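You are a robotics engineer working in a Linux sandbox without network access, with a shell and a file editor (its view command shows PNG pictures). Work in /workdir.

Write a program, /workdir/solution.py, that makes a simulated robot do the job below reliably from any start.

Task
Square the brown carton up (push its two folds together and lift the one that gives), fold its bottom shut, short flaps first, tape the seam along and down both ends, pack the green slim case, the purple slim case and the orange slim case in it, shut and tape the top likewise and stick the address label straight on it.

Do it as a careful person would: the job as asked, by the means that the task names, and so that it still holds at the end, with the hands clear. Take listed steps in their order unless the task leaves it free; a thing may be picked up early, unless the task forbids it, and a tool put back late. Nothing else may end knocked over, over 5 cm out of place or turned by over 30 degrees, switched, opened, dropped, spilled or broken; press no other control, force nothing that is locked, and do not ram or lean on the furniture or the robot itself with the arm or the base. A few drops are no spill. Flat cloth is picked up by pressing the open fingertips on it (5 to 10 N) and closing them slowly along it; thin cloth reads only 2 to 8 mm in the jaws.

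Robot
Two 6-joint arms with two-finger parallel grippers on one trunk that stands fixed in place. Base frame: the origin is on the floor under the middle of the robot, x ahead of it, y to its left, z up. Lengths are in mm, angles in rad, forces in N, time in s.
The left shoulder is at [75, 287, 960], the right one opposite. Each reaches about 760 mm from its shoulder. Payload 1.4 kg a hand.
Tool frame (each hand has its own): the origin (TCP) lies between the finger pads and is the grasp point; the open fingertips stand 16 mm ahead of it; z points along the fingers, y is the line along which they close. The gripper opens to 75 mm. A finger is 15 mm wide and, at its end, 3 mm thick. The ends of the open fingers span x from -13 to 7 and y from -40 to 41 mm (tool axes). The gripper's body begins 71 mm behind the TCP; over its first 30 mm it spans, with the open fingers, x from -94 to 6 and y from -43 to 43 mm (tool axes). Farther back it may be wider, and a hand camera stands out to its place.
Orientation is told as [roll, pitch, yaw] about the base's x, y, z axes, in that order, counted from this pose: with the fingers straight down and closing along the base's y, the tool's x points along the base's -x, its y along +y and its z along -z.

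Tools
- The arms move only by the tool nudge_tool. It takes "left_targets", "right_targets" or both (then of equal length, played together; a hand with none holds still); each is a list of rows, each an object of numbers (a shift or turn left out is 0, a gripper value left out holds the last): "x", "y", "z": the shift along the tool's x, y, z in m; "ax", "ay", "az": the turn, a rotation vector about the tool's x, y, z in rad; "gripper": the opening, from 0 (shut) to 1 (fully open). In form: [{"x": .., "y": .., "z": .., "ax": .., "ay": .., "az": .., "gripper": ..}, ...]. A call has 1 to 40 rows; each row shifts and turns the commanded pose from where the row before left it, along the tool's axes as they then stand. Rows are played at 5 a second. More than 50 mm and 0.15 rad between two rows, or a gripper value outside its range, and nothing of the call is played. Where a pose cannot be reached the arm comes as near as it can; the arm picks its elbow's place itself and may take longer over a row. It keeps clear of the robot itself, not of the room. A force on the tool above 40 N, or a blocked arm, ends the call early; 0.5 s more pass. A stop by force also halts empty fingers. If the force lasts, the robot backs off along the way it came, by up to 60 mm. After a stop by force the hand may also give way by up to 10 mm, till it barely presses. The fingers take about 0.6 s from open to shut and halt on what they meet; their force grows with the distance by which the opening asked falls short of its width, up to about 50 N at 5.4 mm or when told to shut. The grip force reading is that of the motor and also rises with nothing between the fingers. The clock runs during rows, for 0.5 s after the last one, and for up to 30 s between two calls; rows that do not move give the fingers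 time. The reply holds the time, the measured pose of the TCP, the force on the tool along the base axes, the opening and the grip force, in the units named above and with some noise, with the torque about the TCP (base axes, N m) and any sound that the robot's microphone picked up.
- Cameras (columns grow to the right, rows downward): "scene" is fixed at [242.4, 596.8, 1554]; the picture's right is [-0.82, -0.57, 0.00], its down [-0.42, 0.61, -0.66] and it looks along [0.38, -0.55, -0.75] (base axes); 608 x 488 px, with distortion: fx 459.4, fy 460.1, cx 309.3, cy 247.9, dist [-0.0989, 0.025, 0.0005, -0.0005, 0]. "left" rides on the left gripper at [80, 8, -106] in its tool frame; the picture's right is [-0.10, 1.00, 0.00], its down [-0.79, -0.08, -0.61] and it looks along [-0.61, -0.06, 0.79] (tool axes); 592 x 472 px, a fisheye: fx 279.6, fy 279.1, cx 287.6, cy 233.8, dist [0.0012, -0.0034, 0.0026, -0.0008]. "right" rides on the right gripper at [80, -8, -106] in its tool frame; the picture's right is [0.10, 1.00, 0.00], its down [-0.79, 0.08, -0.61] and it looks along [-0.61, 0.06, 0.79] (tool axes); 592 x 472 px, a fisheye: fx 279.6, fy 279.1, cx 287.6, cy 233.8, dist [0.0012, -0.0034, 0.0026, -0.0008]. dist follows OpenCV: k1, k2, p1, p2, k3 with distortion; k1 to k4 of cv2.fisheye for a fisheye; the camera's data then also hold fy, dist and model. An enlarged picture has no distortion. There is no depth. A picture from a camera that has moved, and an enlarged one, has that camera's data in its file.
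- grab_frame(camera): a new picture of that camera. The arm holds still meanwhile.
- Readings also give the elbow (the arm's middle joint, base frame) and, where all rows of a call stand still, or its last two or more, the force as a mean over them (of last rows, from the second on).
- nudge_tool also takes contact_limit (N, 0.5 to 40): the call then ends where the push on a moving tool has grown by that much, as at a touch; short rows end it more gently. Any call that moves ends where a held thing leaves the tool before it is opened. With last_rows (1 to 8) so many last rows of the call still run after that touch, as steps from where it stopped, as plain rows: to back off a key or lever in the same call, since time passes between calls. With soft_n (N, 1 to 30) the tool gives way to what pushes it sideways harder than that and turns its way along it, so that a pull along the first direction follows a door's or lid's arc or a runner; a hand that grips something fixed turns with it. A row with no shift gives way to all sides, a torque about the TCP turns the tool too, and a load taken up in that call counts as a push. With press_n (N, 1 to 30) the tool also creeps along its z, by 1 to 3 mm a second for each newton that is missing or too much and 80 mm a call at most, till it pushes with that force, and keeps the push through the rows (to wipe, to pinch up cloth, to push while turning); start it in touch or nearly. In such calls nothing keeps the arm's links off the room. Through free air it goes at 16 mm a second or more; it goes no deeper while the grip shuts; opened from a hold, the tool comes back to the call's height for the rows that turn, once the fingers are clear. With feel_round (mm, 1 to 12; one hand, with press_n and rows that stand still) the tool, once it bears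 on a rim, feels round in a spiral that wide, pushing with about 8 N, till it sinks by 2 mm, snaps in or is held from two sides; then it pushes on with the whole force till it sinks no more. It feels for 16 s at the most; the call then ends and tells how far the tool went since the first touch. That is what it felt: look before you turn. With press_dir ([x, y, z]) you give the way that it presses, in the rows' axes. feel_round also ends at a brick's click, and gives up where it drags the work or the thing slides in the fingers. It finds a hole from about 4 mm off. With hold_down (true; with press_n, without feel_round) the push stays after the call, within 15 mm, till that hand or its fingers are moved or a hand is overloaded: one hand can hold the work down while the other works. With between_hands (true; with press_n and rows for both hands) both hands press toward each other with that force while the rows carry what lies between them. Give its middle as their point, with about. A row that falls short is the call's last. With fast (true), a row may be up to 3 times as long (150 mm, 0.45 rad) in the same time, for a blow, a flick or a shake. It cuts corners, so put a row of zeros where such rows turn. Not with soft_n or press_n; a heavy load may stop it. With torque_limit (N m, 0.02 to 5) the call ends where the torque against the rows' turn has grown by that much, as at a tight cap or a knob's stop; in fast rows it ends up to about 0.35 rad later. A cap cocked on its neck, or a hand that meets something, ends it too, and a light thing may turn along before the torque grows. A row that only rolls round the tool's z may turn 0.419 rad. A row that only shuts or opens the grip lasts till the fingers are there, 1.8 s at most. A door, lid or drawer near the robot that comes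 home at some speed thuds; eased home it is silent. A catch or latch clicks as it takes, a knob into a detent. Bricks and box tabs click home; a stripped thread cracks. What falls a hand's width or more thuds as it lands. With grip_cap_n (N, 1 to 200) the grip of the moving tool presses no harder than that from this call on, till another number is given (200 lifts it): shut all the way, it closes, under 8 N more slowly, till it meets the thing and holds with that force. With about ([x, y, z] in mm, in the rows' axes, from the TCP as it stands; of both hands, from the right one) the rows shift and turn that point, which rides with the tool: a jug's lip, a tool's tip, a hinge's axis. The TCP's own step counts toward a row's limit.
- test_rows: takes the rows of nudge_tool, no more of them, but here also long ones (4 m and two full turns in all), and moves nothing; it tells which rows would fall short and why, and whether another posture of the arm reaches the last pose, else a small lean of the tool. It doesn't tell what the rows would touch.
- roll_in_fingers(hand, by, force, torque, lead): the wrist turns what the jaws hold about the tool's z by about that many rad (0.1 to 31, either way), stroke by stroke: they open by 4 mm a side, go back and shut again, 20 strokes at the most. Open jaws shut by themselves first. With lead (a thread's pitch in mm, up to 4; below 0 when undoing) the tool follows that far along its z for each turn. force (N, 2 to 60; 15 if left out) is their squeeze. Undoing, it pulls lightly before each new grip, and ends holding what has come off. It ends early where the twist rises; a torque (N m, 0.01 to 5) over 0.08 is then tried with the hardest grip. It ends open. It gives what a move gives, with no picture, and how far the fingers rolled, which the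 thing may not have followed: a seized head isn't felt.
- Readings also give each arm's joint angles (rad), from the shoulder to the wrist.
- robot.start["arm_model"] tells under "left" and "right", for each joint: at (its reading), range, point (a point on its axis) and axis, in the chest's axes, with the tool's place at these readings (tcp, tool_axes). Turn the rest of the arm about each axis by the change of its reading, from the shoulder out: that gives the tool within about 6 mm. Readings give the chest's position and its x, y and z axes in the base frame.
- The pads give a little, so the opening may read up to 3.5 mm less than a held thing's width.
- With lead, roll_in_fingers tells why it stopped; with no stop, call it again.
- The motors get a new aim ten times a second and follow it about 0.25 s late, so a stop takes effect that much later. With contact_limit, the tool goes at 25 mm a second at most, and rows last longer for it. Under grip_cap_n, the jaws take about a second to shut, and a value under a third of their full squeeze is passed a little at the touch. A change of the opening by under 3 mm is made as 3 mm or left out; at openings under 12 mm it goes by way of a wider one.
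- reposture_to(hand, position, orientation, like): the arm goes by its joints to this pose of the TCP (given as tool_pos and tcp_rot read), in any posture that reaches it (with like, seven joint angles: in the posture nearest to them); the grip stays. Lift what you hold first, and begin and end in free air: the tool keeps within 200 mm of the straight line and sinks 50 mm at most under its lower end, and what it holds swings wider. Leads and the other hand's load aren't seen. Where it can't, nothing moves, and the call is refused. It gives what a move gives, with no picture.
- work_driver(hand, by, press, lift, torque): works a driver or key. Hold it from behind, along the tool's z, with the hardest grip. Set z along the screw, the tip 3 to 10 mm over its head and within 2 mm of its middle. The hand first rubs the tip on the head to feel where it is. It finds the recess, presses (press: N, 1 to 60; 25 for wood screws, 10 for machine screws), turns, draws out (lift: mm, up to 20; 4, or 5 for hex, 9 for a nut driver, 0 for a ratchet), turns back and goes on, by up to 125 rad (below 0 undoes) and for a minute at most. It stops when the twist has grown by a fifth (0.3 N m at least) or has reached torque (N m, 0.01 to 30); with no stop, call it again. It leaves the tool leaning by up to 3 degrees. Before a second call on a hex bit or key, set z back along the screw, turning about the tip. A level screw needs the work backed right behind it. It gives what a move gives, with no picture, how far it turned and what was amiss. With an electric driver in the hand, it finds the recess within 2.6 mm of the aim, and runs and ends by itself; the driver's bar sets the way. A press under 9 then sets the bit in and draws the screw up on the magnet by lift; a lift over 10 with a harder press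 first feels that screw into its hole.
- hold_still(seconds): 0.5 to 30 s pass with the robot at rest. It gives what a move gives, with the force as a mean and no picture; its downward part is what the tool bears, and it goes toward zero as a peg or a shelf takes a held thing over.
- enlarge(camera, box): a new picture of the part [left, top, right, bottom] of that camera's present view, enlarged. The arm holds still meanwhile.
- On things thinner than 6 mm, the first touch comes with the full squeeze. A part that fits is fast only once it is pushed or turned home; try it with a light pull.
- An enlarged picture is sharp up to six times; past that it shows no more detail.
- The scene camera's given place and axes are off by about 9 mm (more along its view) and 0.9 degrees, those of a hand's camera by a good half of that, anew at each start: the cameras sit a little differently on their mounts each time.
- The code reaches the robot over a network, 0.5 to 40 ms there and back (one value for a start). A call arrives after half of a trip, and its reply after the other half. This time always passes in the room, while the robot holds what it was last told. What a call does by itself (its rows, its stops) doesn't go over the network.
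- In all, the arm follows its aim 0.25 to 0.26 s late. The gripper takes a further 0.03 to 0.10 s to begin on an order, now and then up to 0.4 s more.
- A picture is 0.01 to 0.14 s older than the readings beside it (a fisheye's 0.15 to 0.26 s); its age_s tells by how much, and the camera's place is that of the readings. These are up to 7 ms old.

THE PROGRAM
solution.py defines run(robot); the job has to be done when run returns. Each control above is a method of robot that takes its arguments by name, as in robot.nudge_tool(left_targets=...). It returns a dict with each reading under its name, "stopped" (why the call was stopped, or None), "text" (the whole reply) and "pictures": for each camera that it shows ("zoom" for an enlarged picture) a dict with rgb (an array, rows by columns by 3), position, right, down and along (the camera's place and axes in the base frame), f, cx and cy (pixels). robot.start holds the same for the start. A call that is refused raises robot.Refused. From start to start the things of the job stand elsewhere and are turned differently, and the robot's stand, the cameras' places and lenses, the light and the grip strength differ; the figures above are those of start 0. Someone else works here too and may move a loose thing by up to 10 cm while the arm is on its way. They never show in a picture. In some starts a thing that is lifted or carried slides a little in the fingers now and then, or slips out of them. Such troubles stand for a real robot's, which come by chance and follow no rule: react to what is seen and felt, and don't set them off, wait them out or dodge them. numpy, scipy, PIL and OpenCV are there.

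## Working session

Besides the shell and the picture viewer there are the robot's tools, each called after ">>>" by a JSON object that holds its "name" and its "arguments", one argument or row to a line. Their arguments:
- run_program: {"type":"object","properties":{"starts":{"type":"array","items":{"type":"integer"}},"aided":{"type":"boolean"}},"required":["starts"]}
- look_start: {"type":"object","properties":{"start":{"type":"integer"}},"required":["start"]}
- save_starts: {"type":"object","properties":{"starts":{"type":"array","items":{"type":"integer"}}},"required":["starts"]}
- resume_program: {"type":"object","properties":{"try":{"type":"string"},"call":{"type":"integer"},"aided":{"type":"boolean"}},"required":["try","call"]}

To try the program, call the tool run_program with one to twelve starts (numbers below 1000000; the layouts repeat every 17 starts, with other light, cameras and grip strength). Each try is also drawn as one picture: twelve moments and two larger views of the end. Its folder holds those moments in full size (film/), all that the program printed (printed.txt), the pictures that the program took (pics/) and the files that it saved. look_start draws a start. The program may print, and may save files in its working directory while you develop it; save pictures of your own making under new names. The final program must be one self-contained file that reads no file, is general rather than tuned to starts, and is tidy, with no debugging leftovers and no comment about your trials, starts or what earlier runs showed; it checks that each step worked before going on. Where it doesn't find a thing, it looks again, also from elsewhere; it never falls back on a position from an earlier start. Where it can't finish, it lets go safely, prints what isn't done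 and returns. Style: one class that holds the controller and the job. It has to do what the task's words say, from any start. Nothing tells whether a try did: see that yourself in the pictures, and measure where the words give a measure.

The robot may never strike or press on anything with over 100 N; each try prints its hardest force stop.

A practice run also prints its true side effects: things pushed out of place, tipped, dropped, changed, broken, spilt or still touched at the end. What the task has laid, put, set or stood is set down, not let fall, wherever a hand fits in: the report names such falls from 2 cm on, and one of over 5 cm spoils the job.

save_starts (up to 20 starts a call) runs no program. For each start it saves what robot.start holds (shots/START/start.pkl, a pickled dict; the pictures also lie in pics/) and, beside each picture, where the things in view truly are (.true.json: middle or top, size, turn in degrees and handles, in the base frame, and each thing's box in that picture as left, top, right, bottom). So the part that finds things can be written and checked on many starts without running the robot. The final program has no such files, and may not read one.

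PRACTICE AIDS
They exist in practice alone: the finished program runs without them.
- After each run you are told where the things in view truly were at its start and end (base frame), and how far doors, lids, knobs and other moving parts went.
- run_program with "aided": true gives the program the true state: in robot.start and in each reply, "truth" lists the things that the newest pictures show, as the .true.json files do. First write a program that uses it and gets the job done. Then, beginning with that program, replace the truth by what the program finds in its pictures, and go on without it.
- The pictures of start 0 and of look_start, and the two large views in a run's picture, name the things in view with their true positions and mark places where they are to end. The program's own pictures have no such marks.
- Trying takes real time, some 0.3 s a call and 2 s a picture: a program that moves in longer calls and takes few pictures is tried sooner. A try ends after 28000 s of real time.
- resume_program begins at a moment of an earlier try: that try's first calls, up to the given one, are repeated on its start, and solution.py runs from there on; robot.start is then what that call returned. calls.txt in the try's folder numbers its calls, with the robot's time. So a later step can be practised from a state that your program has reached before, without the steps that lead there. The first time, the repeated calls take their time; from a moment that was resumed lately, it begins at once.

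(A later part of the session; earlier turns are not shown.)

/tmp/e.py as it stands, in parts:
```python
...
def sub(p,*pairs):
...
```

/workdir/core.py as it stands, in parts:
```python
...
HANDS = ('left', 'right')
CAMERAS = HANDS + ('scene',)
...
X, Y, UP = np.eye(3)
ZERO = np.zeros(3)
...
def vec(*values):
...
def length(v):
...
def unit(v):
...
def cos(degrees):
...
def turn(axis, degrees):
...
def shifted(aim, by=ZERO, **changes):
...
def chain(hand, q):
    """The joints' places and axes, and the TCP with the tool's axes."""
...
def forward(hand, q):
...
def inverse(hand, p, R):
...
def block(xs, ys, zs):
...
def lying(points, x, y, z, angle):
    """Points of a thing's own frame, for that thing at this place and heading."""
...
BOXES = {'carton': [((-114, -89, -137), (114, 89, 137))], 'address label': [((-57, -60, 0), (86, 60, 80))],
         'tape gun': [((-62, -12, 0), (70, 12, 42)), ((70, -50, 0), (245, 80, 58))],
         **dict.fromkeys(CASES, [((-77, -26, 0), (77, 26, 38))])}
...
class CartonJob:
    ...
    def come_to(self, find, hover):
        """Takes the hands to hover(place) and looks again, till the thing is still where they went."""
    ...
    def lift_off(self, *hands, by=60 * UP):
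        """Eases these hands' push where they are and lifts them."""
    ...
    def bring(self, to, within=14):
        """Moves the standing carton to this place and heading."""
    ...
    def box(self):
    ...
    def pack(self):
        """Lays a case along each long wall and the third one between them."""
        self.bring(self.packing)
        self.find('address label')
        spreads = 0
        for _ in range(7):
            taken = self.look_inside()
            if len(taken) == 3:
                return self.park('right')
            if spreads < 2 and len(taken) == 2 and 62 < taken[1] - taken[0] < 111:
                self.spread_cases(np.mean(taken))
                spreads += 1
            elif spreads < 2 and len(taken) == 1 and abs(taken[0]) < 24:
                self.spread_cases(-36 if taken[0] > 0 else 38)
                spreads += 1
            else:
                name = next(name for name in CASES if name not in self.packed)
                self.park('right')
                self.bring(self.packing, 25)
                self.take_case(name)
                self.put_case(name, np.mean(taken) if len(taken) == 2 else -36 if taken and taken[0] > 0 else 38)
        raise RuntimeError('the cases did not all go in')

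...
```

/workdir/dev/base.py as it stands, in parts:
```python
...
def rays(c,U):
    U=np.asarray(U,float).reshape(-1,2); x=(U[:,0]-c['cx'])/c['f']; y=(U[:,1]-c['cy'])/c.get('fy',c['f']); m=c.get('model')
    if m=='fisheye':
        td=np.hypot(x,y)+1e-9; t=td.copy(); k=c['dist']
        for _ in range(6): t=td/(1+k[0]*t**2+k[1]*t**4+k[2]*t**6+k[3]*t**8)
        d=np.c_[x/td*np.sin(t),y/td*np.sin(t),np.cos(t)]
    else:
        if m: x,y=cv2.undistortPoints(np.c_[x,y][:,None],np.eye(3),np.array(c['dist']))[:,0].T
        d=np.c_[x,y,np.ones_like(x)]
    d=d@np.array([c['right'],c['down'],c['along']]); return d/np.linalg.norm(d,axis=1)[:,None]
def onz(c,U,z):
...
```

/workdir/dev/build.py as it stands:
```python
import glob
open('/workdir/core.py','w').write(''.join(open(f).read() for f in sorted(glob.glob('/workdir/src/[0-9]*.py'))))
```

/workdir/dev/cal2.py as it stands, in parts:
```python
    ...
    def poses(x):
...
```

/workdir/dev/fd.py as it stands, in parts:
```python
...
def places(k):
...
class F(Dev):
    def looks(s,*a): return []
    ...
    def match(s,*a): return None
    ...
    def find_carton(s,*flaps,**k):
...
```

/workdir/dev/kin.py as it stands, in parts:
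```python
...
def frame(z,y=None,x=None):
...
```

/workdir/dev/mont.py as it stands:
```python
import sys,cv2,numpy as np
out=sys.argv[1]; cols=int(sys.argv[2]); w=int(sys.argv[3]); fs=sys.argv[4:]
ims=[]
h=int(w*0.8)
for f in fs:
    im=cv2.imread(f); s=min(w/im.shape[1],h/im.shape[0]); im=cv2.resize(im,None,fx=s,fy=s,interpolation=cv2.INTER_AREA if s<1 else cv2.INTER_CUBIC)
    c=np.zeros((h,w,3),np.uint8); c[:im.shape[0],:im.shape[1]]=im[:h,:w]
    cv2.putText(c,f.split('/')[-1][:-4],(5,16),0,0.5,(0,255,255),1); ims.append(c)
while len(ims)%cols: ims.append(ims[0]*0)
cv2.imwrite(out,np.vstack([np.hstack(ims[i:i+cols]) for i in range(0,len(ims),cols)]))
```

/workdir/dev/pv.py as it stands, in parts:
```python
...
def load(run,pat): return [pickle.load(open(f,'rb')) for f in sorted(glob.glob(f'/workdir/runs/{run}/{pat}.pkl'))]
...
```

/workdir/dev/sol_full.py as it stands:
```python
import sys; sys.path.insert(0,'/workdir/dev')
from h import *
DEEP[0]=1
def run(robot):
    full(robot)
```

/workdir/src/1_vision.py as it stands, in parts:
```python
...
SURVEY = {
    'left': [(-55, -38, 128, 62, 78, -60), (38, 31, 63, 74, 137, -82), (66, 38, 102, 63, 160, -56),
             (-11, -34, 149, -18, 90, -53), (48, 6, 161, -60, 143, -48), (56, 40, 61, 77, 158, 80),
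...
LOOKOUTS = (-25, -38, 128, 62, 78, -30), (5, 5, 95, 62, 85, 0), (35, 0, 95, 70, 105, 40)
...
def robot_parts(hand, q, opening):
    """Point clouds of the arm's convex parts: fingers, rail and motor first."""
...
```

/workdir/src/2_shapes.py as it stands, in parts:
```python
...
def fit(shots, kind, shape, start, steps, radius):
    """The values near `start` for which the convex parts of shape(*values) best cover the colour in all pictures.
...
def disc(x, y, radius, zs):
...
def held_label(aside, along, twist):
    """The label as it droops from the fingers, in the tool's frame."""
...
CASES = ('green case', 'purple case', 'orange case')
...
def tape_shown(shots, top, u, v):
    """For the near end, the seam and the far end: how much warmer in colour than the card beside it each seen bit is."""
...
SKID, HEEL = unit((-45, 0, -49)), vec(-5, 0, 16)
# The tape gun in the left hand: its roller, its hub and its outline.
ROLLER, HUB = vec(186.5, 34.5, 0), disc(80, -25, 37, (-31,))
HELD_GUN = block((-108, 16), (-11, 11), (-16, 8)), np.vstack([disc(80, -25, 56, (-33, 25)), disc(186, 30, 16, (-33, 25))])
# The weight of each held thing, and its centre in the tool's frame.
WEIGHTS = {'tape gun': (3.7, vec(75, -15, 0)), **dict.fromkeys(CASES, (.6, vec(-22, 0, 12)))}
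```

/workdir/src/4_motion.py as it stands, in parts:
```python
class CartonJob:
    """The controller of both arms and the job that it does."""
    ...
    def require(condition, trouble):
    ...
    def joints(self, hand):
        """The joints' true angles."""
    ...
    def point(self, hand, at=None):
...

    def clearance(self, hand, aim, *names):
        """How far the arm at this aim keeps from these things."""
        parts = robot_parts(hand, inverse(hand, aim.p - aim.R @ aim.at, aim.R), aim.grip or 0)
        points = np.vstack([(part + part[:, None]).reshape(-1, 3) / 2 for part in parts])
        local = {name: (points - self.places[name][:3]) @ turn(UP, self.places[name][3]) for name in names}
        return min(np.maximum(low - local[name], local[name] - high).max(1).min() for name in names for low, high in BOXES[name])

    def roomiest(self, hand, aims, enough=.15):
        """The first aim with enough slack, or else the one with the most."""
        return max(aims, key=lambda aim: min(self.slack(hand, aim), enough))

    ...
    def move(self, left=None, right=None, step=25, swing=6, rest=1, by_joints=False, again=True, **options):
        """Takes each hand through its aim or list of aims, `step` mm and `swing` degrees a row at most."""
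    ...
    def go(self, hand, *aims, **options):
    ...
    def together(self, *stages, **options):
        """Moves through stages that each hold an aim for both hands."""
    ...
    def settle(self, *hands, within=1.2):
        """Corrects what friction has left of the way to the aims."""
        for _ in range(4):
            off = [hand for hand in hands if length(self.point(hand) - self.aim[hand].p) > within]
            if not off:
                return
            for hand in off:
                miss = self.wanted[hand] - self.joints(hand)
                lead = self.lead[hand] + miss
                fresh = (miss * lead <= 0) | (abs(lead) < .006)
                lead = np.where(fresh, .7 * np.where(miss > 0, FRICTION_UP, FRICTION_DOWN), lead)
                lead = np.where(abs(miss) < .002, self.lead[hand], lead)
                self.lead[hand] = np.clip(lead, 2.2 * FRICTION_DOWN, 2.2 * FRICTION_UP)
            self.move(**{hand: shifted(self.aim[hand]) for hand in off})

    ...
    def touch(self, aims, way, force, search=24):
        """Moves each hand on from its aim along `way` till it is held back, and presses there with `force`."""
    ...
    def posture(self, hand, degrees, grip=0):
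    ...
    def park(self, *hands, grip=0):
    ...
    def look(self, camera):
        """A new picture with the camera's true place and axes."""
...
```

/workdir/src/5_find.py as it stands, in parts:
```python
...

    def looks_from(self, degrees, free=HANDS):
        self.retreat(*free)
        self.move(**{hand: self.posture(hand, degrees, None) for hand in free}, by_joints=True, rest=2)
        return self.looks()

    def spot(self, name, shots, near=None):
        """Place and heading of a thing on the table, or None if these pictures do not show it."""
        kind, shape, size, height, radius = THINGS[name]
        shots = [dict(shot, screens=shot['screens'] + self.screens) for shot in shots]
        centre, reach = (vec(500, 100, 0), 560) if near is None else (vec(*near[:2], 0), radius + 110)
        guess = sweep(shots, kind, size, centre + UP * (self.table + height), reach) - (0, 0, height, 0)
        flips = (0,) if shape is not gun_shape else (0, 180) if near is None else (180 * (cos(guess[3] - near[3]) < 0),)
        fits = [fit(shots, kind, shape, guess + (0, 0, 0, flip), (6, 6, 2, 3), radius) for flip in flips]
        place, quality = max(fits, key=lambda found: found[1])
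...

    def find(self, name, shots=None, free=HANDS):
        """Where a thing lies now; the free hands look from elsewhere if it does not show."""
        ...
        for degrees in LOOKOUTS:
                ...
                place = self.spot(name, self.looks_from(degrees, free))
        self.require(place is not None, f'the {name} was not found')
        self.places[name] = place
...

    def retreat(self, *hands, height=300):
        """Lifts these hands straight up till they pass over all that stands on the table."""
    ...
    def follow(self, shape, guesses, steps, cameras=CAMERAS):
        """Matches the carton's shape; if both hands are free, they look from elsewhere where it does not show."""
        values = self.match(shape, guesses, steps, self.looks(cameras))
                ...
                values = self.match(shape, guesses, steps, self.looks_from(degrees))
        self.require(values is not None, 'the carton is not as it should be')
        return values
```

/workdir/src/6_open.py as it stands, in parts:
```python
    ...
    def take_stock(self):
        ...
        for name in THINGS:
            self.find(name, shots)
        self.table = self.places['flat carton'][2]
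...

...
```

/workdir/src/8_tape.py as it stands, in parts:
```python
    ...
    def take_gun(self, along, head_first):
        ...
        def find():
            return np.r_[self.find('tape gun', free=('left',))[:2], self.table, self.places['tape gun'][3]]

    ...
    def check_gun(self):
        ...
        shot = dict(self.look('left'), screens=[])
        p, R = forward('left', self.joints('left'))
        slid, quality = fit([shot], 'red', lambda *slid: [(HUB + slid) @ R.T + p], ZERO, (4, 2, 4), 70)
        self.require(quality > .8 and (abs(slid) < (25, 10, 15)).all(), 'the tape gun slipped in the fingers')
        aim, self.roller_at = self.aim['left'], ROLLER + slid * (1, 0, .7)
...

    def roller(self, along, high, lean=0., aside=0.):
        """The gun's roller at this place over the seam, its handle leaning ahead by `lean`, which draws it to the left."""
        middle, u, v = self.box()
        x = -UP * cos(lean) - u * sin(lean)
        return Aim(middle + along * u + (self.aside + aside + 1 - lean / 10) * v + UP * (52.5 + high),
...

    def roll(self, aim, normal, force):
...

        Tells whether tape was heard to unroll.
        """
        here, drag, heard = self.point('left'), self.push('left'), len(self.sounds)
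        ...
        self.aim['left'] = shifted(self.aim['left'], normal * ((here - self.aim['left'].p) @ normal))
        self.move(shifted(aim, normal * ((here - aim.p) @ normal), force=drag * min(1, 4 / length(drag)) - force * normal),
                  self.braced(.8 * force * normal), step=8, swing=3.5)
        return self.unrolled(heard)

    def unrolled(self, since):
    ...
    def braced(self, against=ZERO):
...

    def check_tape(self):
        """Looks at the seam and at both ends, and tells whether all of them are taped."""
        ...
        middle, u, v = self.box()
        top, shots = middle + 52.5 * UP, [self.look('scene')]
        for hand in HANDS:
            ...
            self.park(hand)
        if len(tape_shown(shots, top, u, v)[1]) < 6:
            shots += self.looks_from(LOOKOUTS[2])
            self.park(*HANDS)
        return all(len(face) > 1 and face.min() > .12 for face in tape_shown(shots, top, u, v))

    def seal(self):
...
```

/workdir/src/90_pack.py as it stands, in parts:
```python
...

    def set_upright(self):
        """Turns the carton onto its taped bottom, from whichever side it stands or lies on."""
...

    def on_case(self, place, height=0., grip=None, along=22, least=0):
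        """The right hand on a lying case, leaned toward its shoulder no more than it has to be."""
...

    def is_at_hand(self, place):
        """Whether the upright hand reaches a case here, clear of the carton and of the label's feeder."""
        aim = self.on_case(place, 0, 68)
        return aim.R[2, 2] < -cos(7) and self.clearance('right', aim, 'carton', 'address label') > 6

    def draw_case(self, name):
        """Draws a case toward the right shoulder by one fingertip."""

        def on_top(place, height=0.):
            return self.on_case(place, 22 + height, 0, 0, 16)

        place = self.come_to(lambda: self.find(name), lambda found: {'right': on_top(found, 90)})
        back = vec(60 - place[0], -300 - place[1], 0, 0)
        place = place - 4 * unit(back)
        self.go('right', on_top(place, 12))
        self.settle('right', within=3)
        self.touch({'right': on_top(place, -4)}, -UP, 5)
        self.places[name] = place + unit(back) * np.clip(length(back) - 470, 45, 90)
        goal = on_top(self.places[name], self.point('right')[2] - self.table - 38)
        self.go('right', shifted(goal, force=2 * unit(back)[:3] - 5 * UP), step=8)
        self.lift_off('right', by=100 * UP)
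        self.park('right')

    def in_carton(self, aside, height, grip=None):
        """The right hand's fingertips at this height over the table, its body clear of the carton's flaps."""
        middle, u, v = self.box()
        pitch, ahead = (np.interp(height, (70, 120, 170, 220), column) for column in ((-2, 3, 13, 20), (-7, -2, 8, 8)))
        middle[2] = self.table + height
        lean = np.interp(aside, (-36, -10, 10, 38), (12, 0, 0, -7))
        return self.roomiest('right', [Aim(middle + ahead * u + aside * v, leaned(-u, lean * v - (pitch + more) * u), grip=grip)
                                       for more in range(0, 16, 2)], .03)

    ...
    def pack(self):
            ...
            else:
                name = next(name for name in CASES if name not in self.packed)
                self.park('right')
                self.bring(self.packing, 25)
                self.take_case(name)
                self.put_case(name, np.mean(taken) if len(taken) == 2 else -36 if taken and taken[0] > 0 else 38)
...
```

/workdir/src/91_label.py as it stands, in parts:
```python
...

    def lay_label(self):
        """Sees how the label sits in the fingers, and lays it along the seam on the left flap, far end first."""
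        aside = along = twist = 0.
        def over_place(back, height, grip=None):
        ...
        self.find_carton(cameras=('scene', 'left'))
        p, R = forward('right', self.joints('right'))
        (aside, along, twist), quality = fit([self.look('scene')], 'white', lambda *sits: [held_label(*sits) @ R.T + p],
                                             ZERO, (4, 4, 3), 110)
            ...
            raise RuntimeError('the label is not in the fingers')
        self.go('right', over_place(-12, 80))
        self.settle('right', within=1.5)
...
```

```bash
cd /workdir
cat > dev/t8.py <<'E'
import sys,glob,pickle,json
sys.path.insert(0,'/workdir')
from core import *
C=[pickle.load(open(sorted(glob.glob(d+'/p*_scene.pkl'))[0],'rb'))['place'] for d in sorted(glob.glob('/workdir/runs/10[36]_*'))]
C+=[vec(*json.load(open(f'/workdir/shots/{k}/pics/000_scene.json'))['position']) for k in range(17) if k not in(6,9,11,12,14)]
C=np.array(C)
T=np.vstack([lying(block((-100,0,100),(-80,0,80),(z,)),400,60,740,24) for z in(105,190,260)])
def segs(q):
    pl,ax,p,R=chain('left',q)
    return [(pl[1],pl[2],52),(pl[2],pl[3],55),(pl[3],pl[4],52),(pl[4],pl[4]+90*ax[4],40),(p+R@vec(-46,0,-200),p+R@vec(-40,0,-50),50),(p+R@vec(0,0,-126),p+R@vec(95,0,-126),22)]
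D=T[None]-C[:,None]; D/=np.linalg.norm(D,axis=2,keepdims=True)
def vis(q):
    P=np.array([np.r_[a+(b-a)*t,r] for a,b,r in segs(q) for t in np.linspace(0,1,5)])
    W=P[None,:,:3]-C[:,None]; along=np.einsum('ctk,cpk->ctp',D,W); d2=(W**2).sum(2)[:,None]-along**2
    return (d2>P[:,3]**2).all(2).mean(1)
def view(q,pt):
    p,R=forward('left',q); c=p+R@vec(80,8,-106); d=R.T@unit(pt-c)
    al=d@vec(-.61,-.06,.79); r=d@vec(-.1,1,0); dn=d@vec(-.79,-.08,-.61); th=np.arccos(al); k=th/np.hypot(r,dn)*280
    x,y=r*k,dn*k
    return min(270-np.hypot(x,y),215-abs(y), max(abs(x)-(20+.55*(y+30)) if y<130 else abs(x)-160,-45-y))
K=lying(block((-113,113),(-88,88),(0,190)),400,60,740,24); G=np.array([(420,330,770),(400,480,790),(500,450,780)])
if __name__=='__main__':
    rng=np.random.default_rng(0); out=[]
    for a in [(-55,-38,128,62,78,-60),(-25,-38,128,62,78,-30)]:
        q=np.radians(a); print(a,vis(q).round(1),min(view(q,k) for k in K),min(view(q,g) for g in G))
    for i in range(400000):
        a=np.round(rng.uniform((-135,-55,50,-60,40,-105),(10,70,165,78,140,105))); q=np.radians(a)
        p,R=forward('left',q); c=p+R@vec(85,0,-126)
        if not(980<p[2]<1150 and c[2]>1000 and 330<p[1]<680 and 20<p[0]<480 and R[2,2]<-.4): continue
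        if max(np.hypot(c[0]-60,c[1]-300)-135,c[2]-1250)<0 or np.hypot(p[0]-60,p[1]-300)<170: continue
        vk=np.percentile([view(q,k) for k in K],15)
        if vk<0: continue
        vg=min(view(q,g) for g in G)
        if vg<-10: continue
        out.append((a,vis(q),vk,vg,p))
    pickle.dump(out,open('/workdir/dev/parks.pk','wb')); print(len(out))
E
time python3 dev/t8.py; cat > dev/t9.py <<'E'
from t8 import *
np.set_printoptions(precision=1,suppress=True,linewidth=250)
out=pickle.load(open('/workdir/dev/parks.pk','rb')); V=np.array([o[1] for o in out])
print(C[:,0].round()); print('best',V.max(0))
for i in np.argsort(-V.mean(1))[:6]: print(out[i][0],V[i].mean().round(2),V[i],round(out[i][2]),round(out[i][3]),out[i][4].round())
S=np.maximum(V[:,None],V[None]).mean(2) if len(V)<2500 else None
if S is not None:
    i,j=np.unravel_index(S.argmax(),S.shape); print(S.max())
    for k in(i,j): print(out[k][0],V[k],round(out[k][2]),round(out[k][3]),out[k][4].round())
E
cd dev; python3 t9.py
```

```text
(-55, -38, 128, 62, 78, -60) [0.9 1.  1.  1.  1.  0.5 1.  1.  0.7 0.2 1.  1.  0.9 0.7 0.9 1.  1.  1.
 1.  1.  0.9 1.  1.  1.  1.  0.1 1.  1.  0.9 1. ] -28.903609386272365 -4.833062644475692
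(-25, -38, 128, 62, 78, -30) [0.6 0.9 0.8 0.6 1.  0.3 1.  0.9 0.5 0.2 1.  0.9 0.7 0.4 0.2 0.8 0.9 0.9
 1.  1.  0.4 1.  0.9 1.  1.  0.1 1.  0.9 0.7 1. ] 12.303784276432339 46.86707066501478
179
[  91.  260.  220.  199.  -77.  -43.   26.  280.  135. -206.  194.  132. -349. -123.   68.  244.  263.  220.  242.  -82.  165.  346.  192.   45.  -27. -324.  170.   99.  131.  368.]
best [1.  1.  1.  1.  1.  1.  1.  1.  1.  0.8 1.  1.  1.  1.  1.  1.  1.  1.  1.  1.  1.  1.  1.  1.  1.  1.  1.  1.  1.  1. ]
[-62. -48. 145.  38.  51. -87.] 0.96 [1.  1.  1.  1.  1.  0.9 1.  1.  1.  0.6 1.  1.  1.  0.9 1.  1.  1.  1.  1.  1.  1.  1.  1.  1.  1.  0.4 1.  1.  1.  1. ] 1 70 [ 233.  475. 1001.]
[-80. -39. 130.  64.  46. -93.] 0.95 [1.  1.  1.  1.  1.  1.  1.  1.  1.  0.6 1.  1.  1.  1.  1.  1.  1.  1.  1.  1.  1.  1.  1.  1.  1.  0.1 1.  1.  1.  1. ] 17 51 [ 177.  479. 1019.]
[ -86.  -39.  127.   63.   51. -104.] 0.95 [1.  1.  1.  1.  1.  1.  1.  1.  1.  0.6 1.  1.  0.9 1.  1.  1.  1.  1.  1.  1.  1.  1.  1.  1.  1.  0.1 1.  1.  1.  1. ] 7 37 [ 146.  512. 1038.]
[-80. -40. 129.  65.  61. -89.] 0.95 [1.  1.  1.  1.  1.  1.  1.  1.  1.  0.6 1.  1.  0.9 1.  1.  1.  1.  1.  1.  1.  1.  1.  1.  1.  1.  0.1 1.  1.  1.  1. ] 10 9 [ 136.  489. 1010.]
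[-71. -46. 134.  62.  48. -87.] 0.94 [1.  1.  1.  1.  1.  0.9 1.  1.  1.  0.5 1.  1.  0.9 0.9 1.  1.  1.  1.  1.  1.  1.  1.  1.  1.  1.  0.1 1.  1.  1.  1. ] 30 68 [ 194.  449. 1014.]
[ -76.   16.   82.   76.   66. -100.] 0.94 [1.  1.  1.  1.  1.  0.6 1.  1.  0.6 0.3 1.  1.  1.  0.7 1.  1.  1.  1.  1.  1.  1.  1.  1.  1.  1.  1.  1.  1.  1.  1. ] 24 -5 [178. 659. 998.]
0.9839506172839506
[-80. -40. 129.  65.  61. -89.] [1.  1.  1.  1.  1.  1.  1.  1.  1.  0.6 1.  1.  0.9 1.  1.  1.  1.  1.  1.  1.  1.  1.  1.  1.  1.  0.1 1.  1.  1.  1. ] 10 9 [ 136.  489. 1010.]
[-57.  27.  67.  70.  46. -96.] [0.7 0.1 0.8 1.  1.  0.3 1.  0.9 0.  0.4 1.  1.  1.  0.3 0.8 1.  0.  1.  1.  1.  0.4 1.  1.  1.  1.  1.  1.  1.  0.7 1. ] 13 75 [ 378.  635. 1024.]
real	0m58.618s
user	0m58.506s
sys	0m0.136s
```

```bash
cd /workdir/dev; python3 - <<'E'
from e import *
sub('1_vision.py',"(-55, -38, 128, 62, 78, -60), (38","(-68, -42, 134, 56, 47, -86), (38")
sub('5_find.py',
("    def looks_from(self, degrees, free=HANDS):","    def spot(self"),
'''    def search(self, see, cameras=CAMERAS, shots=None):
        """What `see` makes of these cameras' pictures. While that is None, their hands look from elsewhere."""
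        found = see(shots or self.looks(cameras))
        if found is not None or 'scene' not in cameras:
            return found
        free = [hand for hand in HANDS if hand in cameras]
        before = {hand: self.aim[hand] for hand in free}
        self.retreat(*free)
        above = {hand: self.aim[hand] for hand in free}
        for degrees in LOOKOUTS[:len(free) + 1]:
            if found is None:
                self.move(**{hand: self.posture(hand, degrees, None) for hand in free}, by_joints=True, rest=2)
                found = see(self.looks(cameras))
        self.together(above, by_joints=True)
        self.together(before)
        return found

''',
("    def find(self, name, shots=None, free=HANDS):","        self.require(place is not None, f'the {name} was not found')"),
'''    def find(self, name, cameras=CAMERAS, shots=None):
        """Where a thing lies now. It is sought where it lay before, and then all over the table."""

        def see(pictures):
            found = self.spot(name, pictures, self.places.get(name))
            return self.spot(name, pictures) if found is None and name in self.places else found

        place = self.search(see, cameras, shots)
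''',
("""        \"\"\"Matches the carton's shape; if both""","        self.require(values is not None, 'the carton is not"),
'''        values = self.search(lambda shots: self.match(shape, guesses, steps, shots), cameras)
''')
sub('6_open.py',"self.find(name, shots)","self.find(name, shots=shots)")
sub('8_tape.py',"self.find('tape gun', free=('left',))","self.find('tape gun', ('scene', 'left'))",
"""        if len(tape_shown(shots, top, u, v)[1]) < 6:
            shots += self.looks_from(LOOKOUTS[2])
            self.park(*HANDS)
        return all(len(face) > 1 and face.min() > .12 for face in tape_shown(shots, top, u, v))
""","""        return all(len(face) > 1 and face.min() > .12 for face in self.see_tape(top, shots))
""",
"""    def check_tape(self):""","""    def see_tape(self, top, shots=()):
        \"\"\"How plainly tape shows on each bit of the two ends and of the seam, of which most has to be seen.\"\"\"

        def see(more):
            faces = tape_shown([*shots, *more], top, *self.box()[1:])
            return faces if len(faces[1]) > 6 else None

        faces = self.search(see)
        self.require(faces is not None, 'the top of the carton does not show')
        return faces

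    def check_tape(self):""",
"top, shots = middle + 52.5 * UP, [self.look('scene')]","top, shots = middle + 52.5 * UP, []",
("        self.move(shifted(aim, normal * ((here - aim.p) @ normal), force=drag","        return self.unrolled(heard)"),
'''        way = [shifted(aim, normal * ((here - aim.p) @ normal), force=drag * min(1, 4 / length(drag)) - force * normal)]
        braces = [self.braced(.8 * force * normal)]
        if force > 2 and normal @ self.box()[1] < -.5:
            way = [shifted(self.aim['left'], force=way[0].force), *way * 2, shifted(way[0], force=-2 * normal)]
            braces = braces * 3 + [self.braced(1.6 * normal)]
        self.move(way, braces, step=8, swing=3.5)
''',
"""        Tells whether tape was heard to unroll.
""","""        At the near end the push is eased last, or else the arm's give reads as a blocked arm. Tells whether tape unrolled.
""")
sub('90_pack.py',("        middle, u, v = self.box()\n        top = np.r_[middle[:2], self.table + 189]","    def set_upright"),
'''        return np.median(self.see_tape(np.r_[self.box()[0][:2], self.table + 189])[1]) > .35

''')
sub('4_motion.py',"""        p, R = forward('left', self.joints('left'))
        shot['screens'] = [part @ R.T + p for part in HELD_GUN] if self.held['left'] == 'tape gun' else []
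""","""        poses = {hand: forward(hand, self.joints(hand)) for hand in HANDS}
        shot['screens'] = [part @ R.T + p for hand, (p, R) in poses.items() for part in HELD.get(self.held[hand], ())]
""")
sub('2_shapes.py',("# The tape gun in the left hand: its roller","# The weight of each held"),
'''# The tape gun in the left hand: its roller and its hub.
ROLLER, HUB = vec(186.5, 34.5, 0), disc(80, -25, 37, (-31,))
# The convex parts of each held thing, in the tool's frame.
HELD = {'tape gun': [block((-108, 16), (-11, 11), (-16, 8)), np.vstack([disc(80, -25, 56, (-33, 25)), disc(186, 30, 16, (-33, 25))])],
        'address label': [held_label(0, 0, 0)], **dict.fromkeys(CASES, [block((-101, 57), (-27, 27), (-7, 33))])}
''')
sub('91_label.py',("        p, R = forward('right', self.joints('right'))\n        (aside","        self.go('right', over_place(-12, 80))"),
'''        aside, along, twist = self.label_in_fingers()
''',
"""    def lay_label(self):
        \"\"\"Sees how the label sits in the fingers, and lays it along""",'''    def label_in_fingers(self):
        """How far the label is shifted and twisted in the fingers."""
        p, R = forward('right', self.joints('right'))

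        def see(shots):
            shots = [dict(shot, screens=[]) for shot in shots]
            sits, quality = fit(shots, 'white', lambda *sits: [held_label(*sits) @ R.T + p], ZERO, (4, 4, 3), 110)
            return sits if quality > .55 else None

        sits = self.search(see, ('scene', 'left'))
        if sits is None:
            self.held['right'] = None
            raise RuntimeError('the label is not in the fingers')
        return sits

    def lay_label(self):
        """Lays the label along''')
E
sed -i 's/HELD_GUN/HELD["tape gun"]/' fd.py; grep -n "looks_from\|HELD_GUN" ../src/*.py; cd ..; python3 dev/build.py; cat dev/e.py; python3 dev/lay2.py 8 15; sed -n 60,200p dev/fd.py
```

```text
import re,glob
def sub(p,*pairs):
    p='/workdir/src/'+p; s=open(p).read()
    for a,b in zip(pairs[::2],pairs[1::2]):
        if isinstance(a,tuple):
            i=s.index(a[0]); j=s.index(a[1],i) if a[1] else len(s); s=s[:i]+b+s[j:]
        else:
            assert a in s,(p,a[:70]); s=s.replace(a,b)
    open(p,'w').write(s)
    def check_tape(s):
        s.look=lambda c:None; C=sys.modules['core_used']; C.tape_shown=lambda *a:[np.ones(3)]*3; return CartonJob.check_tape(s)
    def tape_is_up(s): return True
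    def put_case(s,n,a): Dev.put_case(s,n,a); s.packed[n]=a
    def look_inside(s): s.go('right',s.in_carton(0,255,0),by_joints=True); s.go('right',s.in_carton(0,225)); return sorted(s.packed.values())
    def label_is_on(s): return True
    def ck(s,*a): pass
    def tru(s): return ''
def one(k,upto=99):
    s=F(Fake(k)); s.nopics=1; s.bad={}; s.cnt=0; s.places=places(k); sys.modules['core_used'].fit=lambda *a:(ZERO,1)
    for n,st in list(s.steps().items())[:upto]: st()
    s.slide_gun(s.gun_home)
    return f"{k} work{I(s.work)} "+' '.join(f'{w}/{h}/{n}={v}' for (w,h,n),v in s.bad.items())
if __name__=='__main__':
    from multiprocessing import Pool
    with Pool(os.cpu_count()) as p:
        for o in p.imap(one,[int(a) for a in sys.argv[1:]]): print(o)
```

View /workdir/dev/a.png

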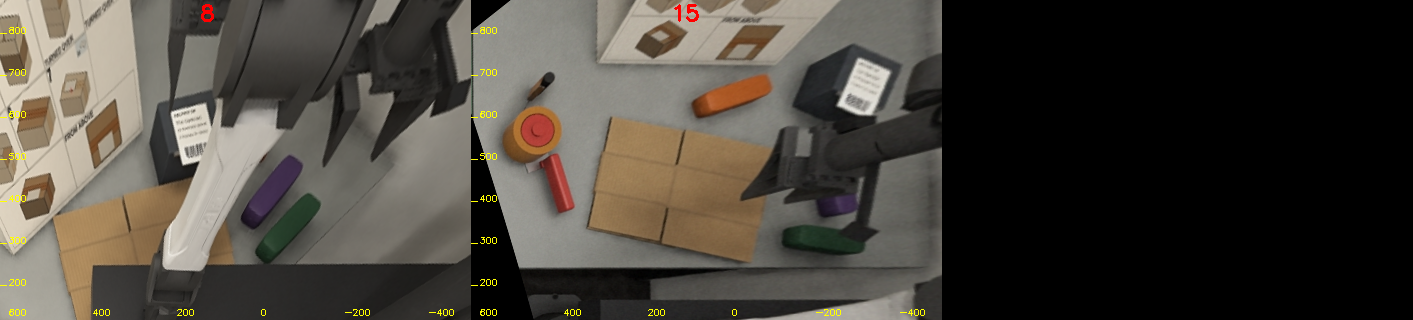

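>>> {"name": "look_start", "arguments": {
  "start": 25
}}

```text
clock: 0.0
left_tool_pos: [248.9, 310.1, 975.8]
left_tcp_rot: [0.014, -0.005, -0.007]
left_force: [-0.9, -0.2, 0.2]
left_wrist_torque: [0.0, -0.02, 0.01]
left_grip_width: 75.0
left_grip_force: 0.1
left_joint angles: [-0.033, -0.154, 0.0, 1.983, 1.307, 1.585, -0.04]
left_elbow: [40.1, 298.9, 1221.0]
right_tool_pos: [268.0, 31.3, 956.9]
right_tcp_rot: [0.01, 0.007, 0.017]
right_force: [-1.5, 1.0, 0.0]
right_wrist_torque: [-0.01, 0.0, -0.01]
right_grip_width: 75.0
right_grip_force: 0.0
right_joint angles: [0.916, 0.578, 0.0, 1.173, 1.388, 1.559, 0.901]
right_elbow: [160.0, -170.0, 1181.2]
chest position: [-0.1, -0.1, 960.0]
chest axes: [[1.0, 0.0, 0.0], [0.0, 1.0, 0.0], [0.0, 0.0, 1.0]]
pictures: runs/111_start25/pics/000_scene.png, runs/111_start25/pics/000_right.png, runs/111_start25/pics/000_left.png
```

>>> {"name": "save_starts", "arguments": {
  "starts": [25,42,59,76,32]
}}

```text
shots/25: start.pkl, pics/000_scene.true.json, pics/000_right.true.json, pics/000_left.true.json
shots/42: start.pkl, pics/000_scene.true.json, pics/000_right.true.json, pics/000_left.true.json
shots/59: start.pkl, pics/000_scene.true.json, pics/000_right.true.json, pics/000_left.true.json
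shots/76: start.pkl, pics/000_scene.true.json, pics/000_right.true.json, pics/000_left.true.json
shots/32: start.pkl, pics/000_scene.true.json, pics/000_right.true.json, pics/000_left.true.json
```

```bash
cd /workdir; python3 dev/mont.py dev/a.png 3 600 runs/111_start25/pics/000_scene.png runs/111_start25/pics/000_left.png runs/111_start25/pics/000_right.png shots/42/pics/000_scene.png shots/59/pics/000_scene.png shots/76/pics/000_scene.png; python3 - <<'E'
import json
for k in (8,25,42,59,76):
    T={t['name']:t for f in('scene','left','right') for t in json.load(open(f'/workdir/shots/{k}/pics/000_{f}.true.json'))['things']}
    print(k,json.load(open(f'/workdir/shots/{k}/pics/000_scene.json'))['position'],'; '.join(f"{n} {[round(x) for x in t['centre'][:2]]} {round(t['yaw'])}" for n,t in T.items() if 'flap' not in n and 'wall' not in n and 'centre' in t))
E
```

```text
8 [-323.8, 474.5, 1478.5] brown carton [258, 387] -76; green slim case [320, -18] -43; purple slim case [402, 20] -39; orange slim case [565, 44] 174; address label [470, 218] -76
25 [-386.6, 546.1, 1344.2] brown carton [258, 387] -76; green slim case [320, -18] -43; purple slim case [402, 20] -39; orange slim case [565, 44] 174; address label [470, 218] -76; label feeder [496, 224] -76
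42 [-814.9, 715.2, 1993.8] green slim case [320, -18] -43; purple slim case [402, 20] -39; orange slim case [565, 44] 174; address label [470, 218] -76; leaflet [490, 528] -46
59 [-945.3, 728.6, 1834.3] brown carton [258, 387] -76; green slim case [320, -18] -43; purple slim case [402, 20] -39; orange slim case [565, 44] 174; address label [470, 218] -76
76 [-275.2, 632.6, 1408.0] brown carton [258, 387] -76; green slim case [320, -18] -43; purple slim case [402, 20] -39; orange slim case [565, 44] 174; address label [470, 218] -76
```

View /workdir/dev/a.png

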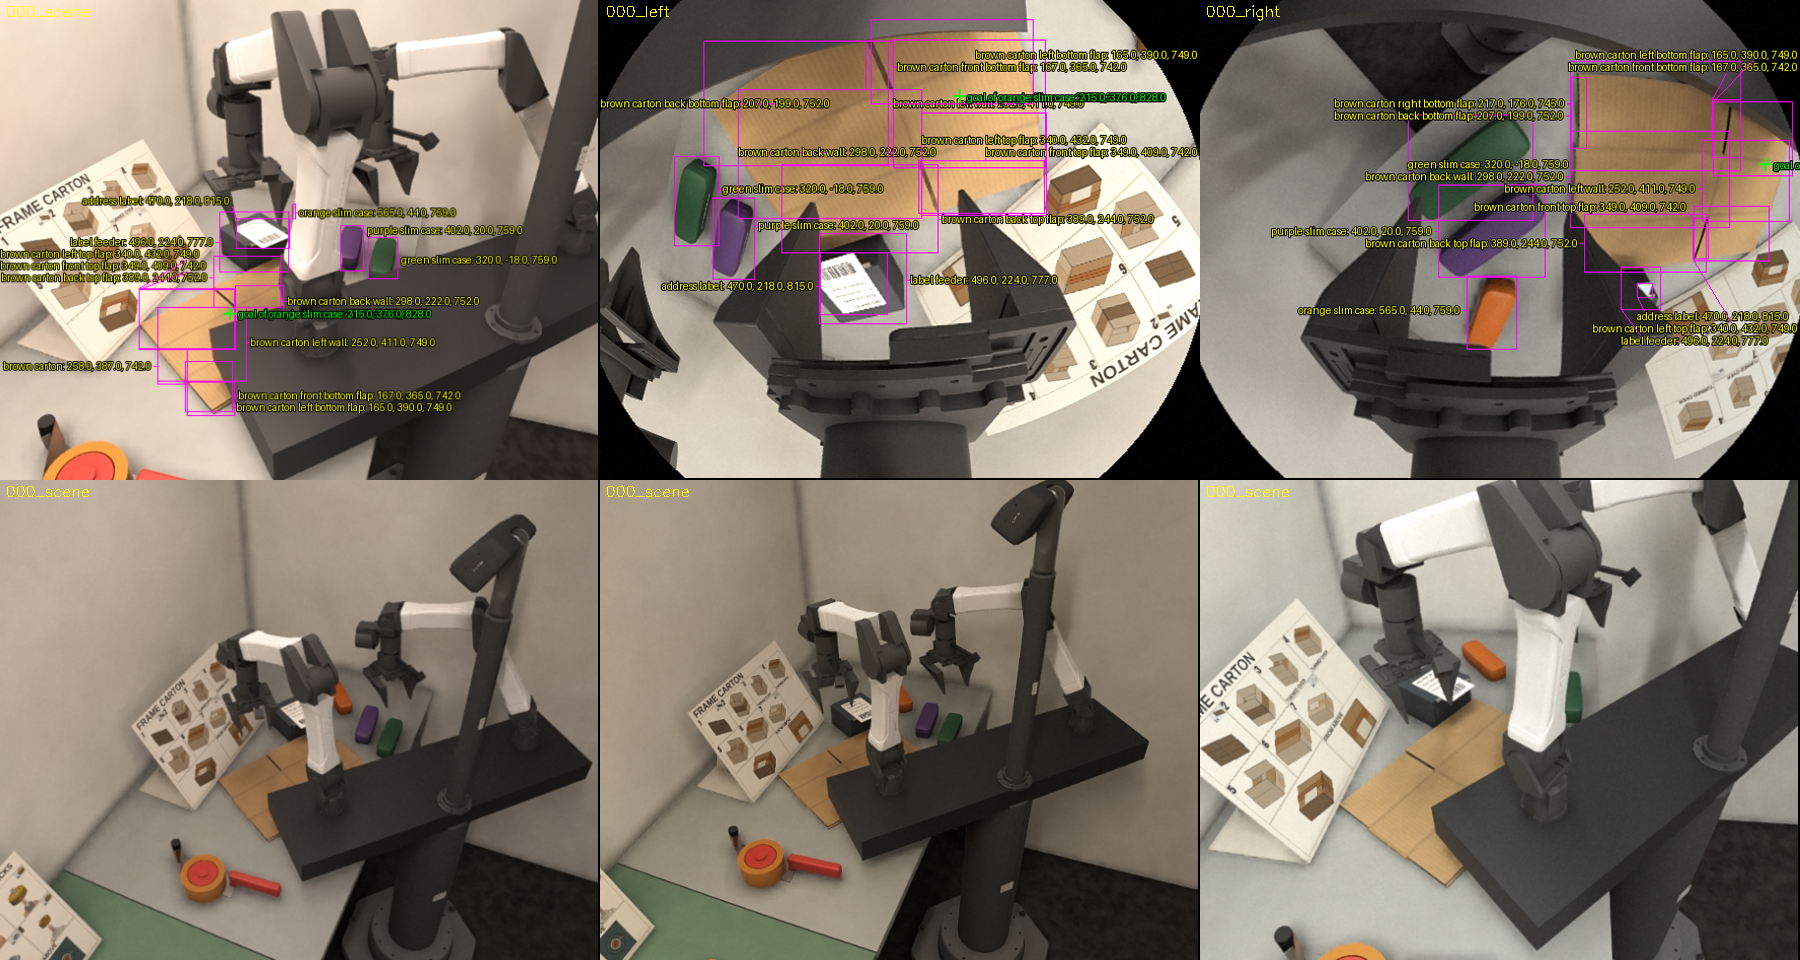

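```bash
cd /workdir/dev; python3 - <<'E'
from e import *
sub('4_motion.py',("    def clearance(self, hand, aim, *names):","    def roomiest"),
'''    def clearance(self, hand, aim, *names, **places):
        """How far the arm at this aim keeps from these things, where they lie or at the places given."""
        parts = robot_parts(hand, inverse(hand, aim.p - aim.R @ aim.at, aim.R), aim.grip or 0)
        points = np.vstack([(part + part[:, None]).reshape(-1, 3) / 2 for part in parts])
        places.update({name: self.places[name] for name in names})
        local = {name: (points - place[:3]) @ turn(UP, place[3]) for name, place in places.items()}
        return min(np.maximum(low - local[name], local[name] - high).max(1).min() for name in places for low, high in BOXES[name])

''')
sub('90_pack.py',("    def is_at_hand","    def in_carton"),
'''    def is_at_hand(self, place):
        """Whether the upright hand reaches a case here, clear of the label's feeder and of the carton being packed."""
        aim, carton = self.on_case(place, 0, 68), vec(*self.packing[:2], self.table + 52.3, self.packing[2])
        return aim.R[2, 2] < -cos(7) and self.clearance('right', aim, 'address label', carton=carton) > 6

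    def draw_case(self, name):
        """Draws a case by one fingertip toward the right shoulder and past the carton, which makes way if need be."""

        def on_top(place, height=0.):
            return self.on_case(place, 22 + height, 0, 0, 16)

        if min(self.clearance('right', on_top(self.places[name], height), 'carton') for height in (0, 90)) < 10:
            self.bring(self.packing + (0, 90, 0))
        place = self.come_to(lambda: self.find(name), lambda found: {'right': on_top(found, 90)})
        way = unit((60 - place[0], -300 - place[1] - 3 * max(place[1] + 190 - self.packing[1], 0), 0, 0))
        place = place - 4 * way
        self.go('right', on_top(place, 12))
        self.settle('right', within=3)
        self.touch({'right': on_top(place, -4)}, -UP, 5)
        self.places[name] = place + way * np.clip(self.reach_to(place) - 470, 45, 110)
        goal = on_top(self.places[name], self.point('right')[2] - self.table - 38)
        self.go('right', shifted(goal, force=2 * way[:3] - 5 * UP), step=8)
        self.lift_off('right', by=100 * UP)
        self.park('right')

    @staticmethod
    def reach_to(place):
        return length(place[:2] - (60, -300))

''',
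"""        for _ in range(4):
            if self.is_at_hand(self.find(name)):
                break
            self.draw_case(name)
""","""        for _ in range(6):
            if self.is_at_hand(self.find(name)):
                break
            self.draw_case(name)
        self.bring(self.packing, 25)
""",
"""                name = next(name for name in CASES if name not in self.packed)
                self.park('right')
                self.bring(self.packing, 25)
""","""                name = min(set(CASES) - set(self.packed), key=lambda name: self.reach_to(self.places[name]))
                self.park('right')
                self.find_carton()
""")
s=open('fd.py').read()
s=s.replace("s.look=lambda c:None; C=sys.modules['core_used']; C.tape_shown=lambda *a:[np.ones(3)]*3; return CartonJob.check_tape(s)","s.look=lambda c:None; C=sys.modules['core_used']; C.tape_shown=lambda *a:[np.ones(9)]*3; return CartonJob.check_tape(s)\n    def label_in_fingers(s): return ZERO")
open('fd.py','w').write(s)
E
python3 build.py 2>/dev/null || (cd ..; python3 dev/build.py); python3 fd.py 15 12 3 13 1 5 2>&1 | cut -c1-400
```

```text
15 work[385,100,23] square:1007/l/tap=2 fold:1198/l/BOX=3 fold:1198/r/BOX=0
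12 work[388,65,23] square:1007/l/tap=-4 square:1009/l/tap=-4 square:1014/l/tap=-4 square:1034/l/tap=-3 fold:1198/l/BOX=3 fold:1198/r/BOX=0
3 work[418,65,26] square:1005/l/tap=-1 square:1007/l/tap=-4 square:1009/l/tap=-4 square:1014/l/tap=-4 square:1034/l/tap=-3 square:1037/l/tap=1 fold:1198/l/BOX=3 fold:1198/r/BOX=0
13 work[409,65,25] fold:1198/l/BOX=3 fold:1198/r/BOX=-3 draw_case:1553/r/BOX=15
1 work[385,65,23] square:1007/l/tap=3 fold:1198/l/BOX=3 fold:1198/r/BOX=2 turn_over:1500/l/slack=-2
5 work[402,68,25] fold:1198/l/BOX=3 fold:1198/r/BOX=-3
```

```bash
cd /workdir/dev; python3 - <<'E'
from e import *
sub('90_pack.py',"""                self.find_carton()
                self.take_case""","""                self.take_case""",
"""        if min(self.clearance('right', on_top(self.places[name], height), 'carton') for height in (0, 90)) < 10:
""","""        self.find_carton()
        if min(self.clearance('right', on_top(self.places[name], height), 'carton') for height in (0, 90)) < 10:
""")
E
cd ..; python3 dev/build.py; cp dev/sol_full.py solution.py; python3 -m pyflakes core.py 2>/dev/null | head; cd dev; python3 fd.py 15 | cut -c1-200
```

```text
15 work[385,100,23] square:1007/l/tap=2 fold:1198/l/BOX=3 fold:1198/r/BOX=0
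```

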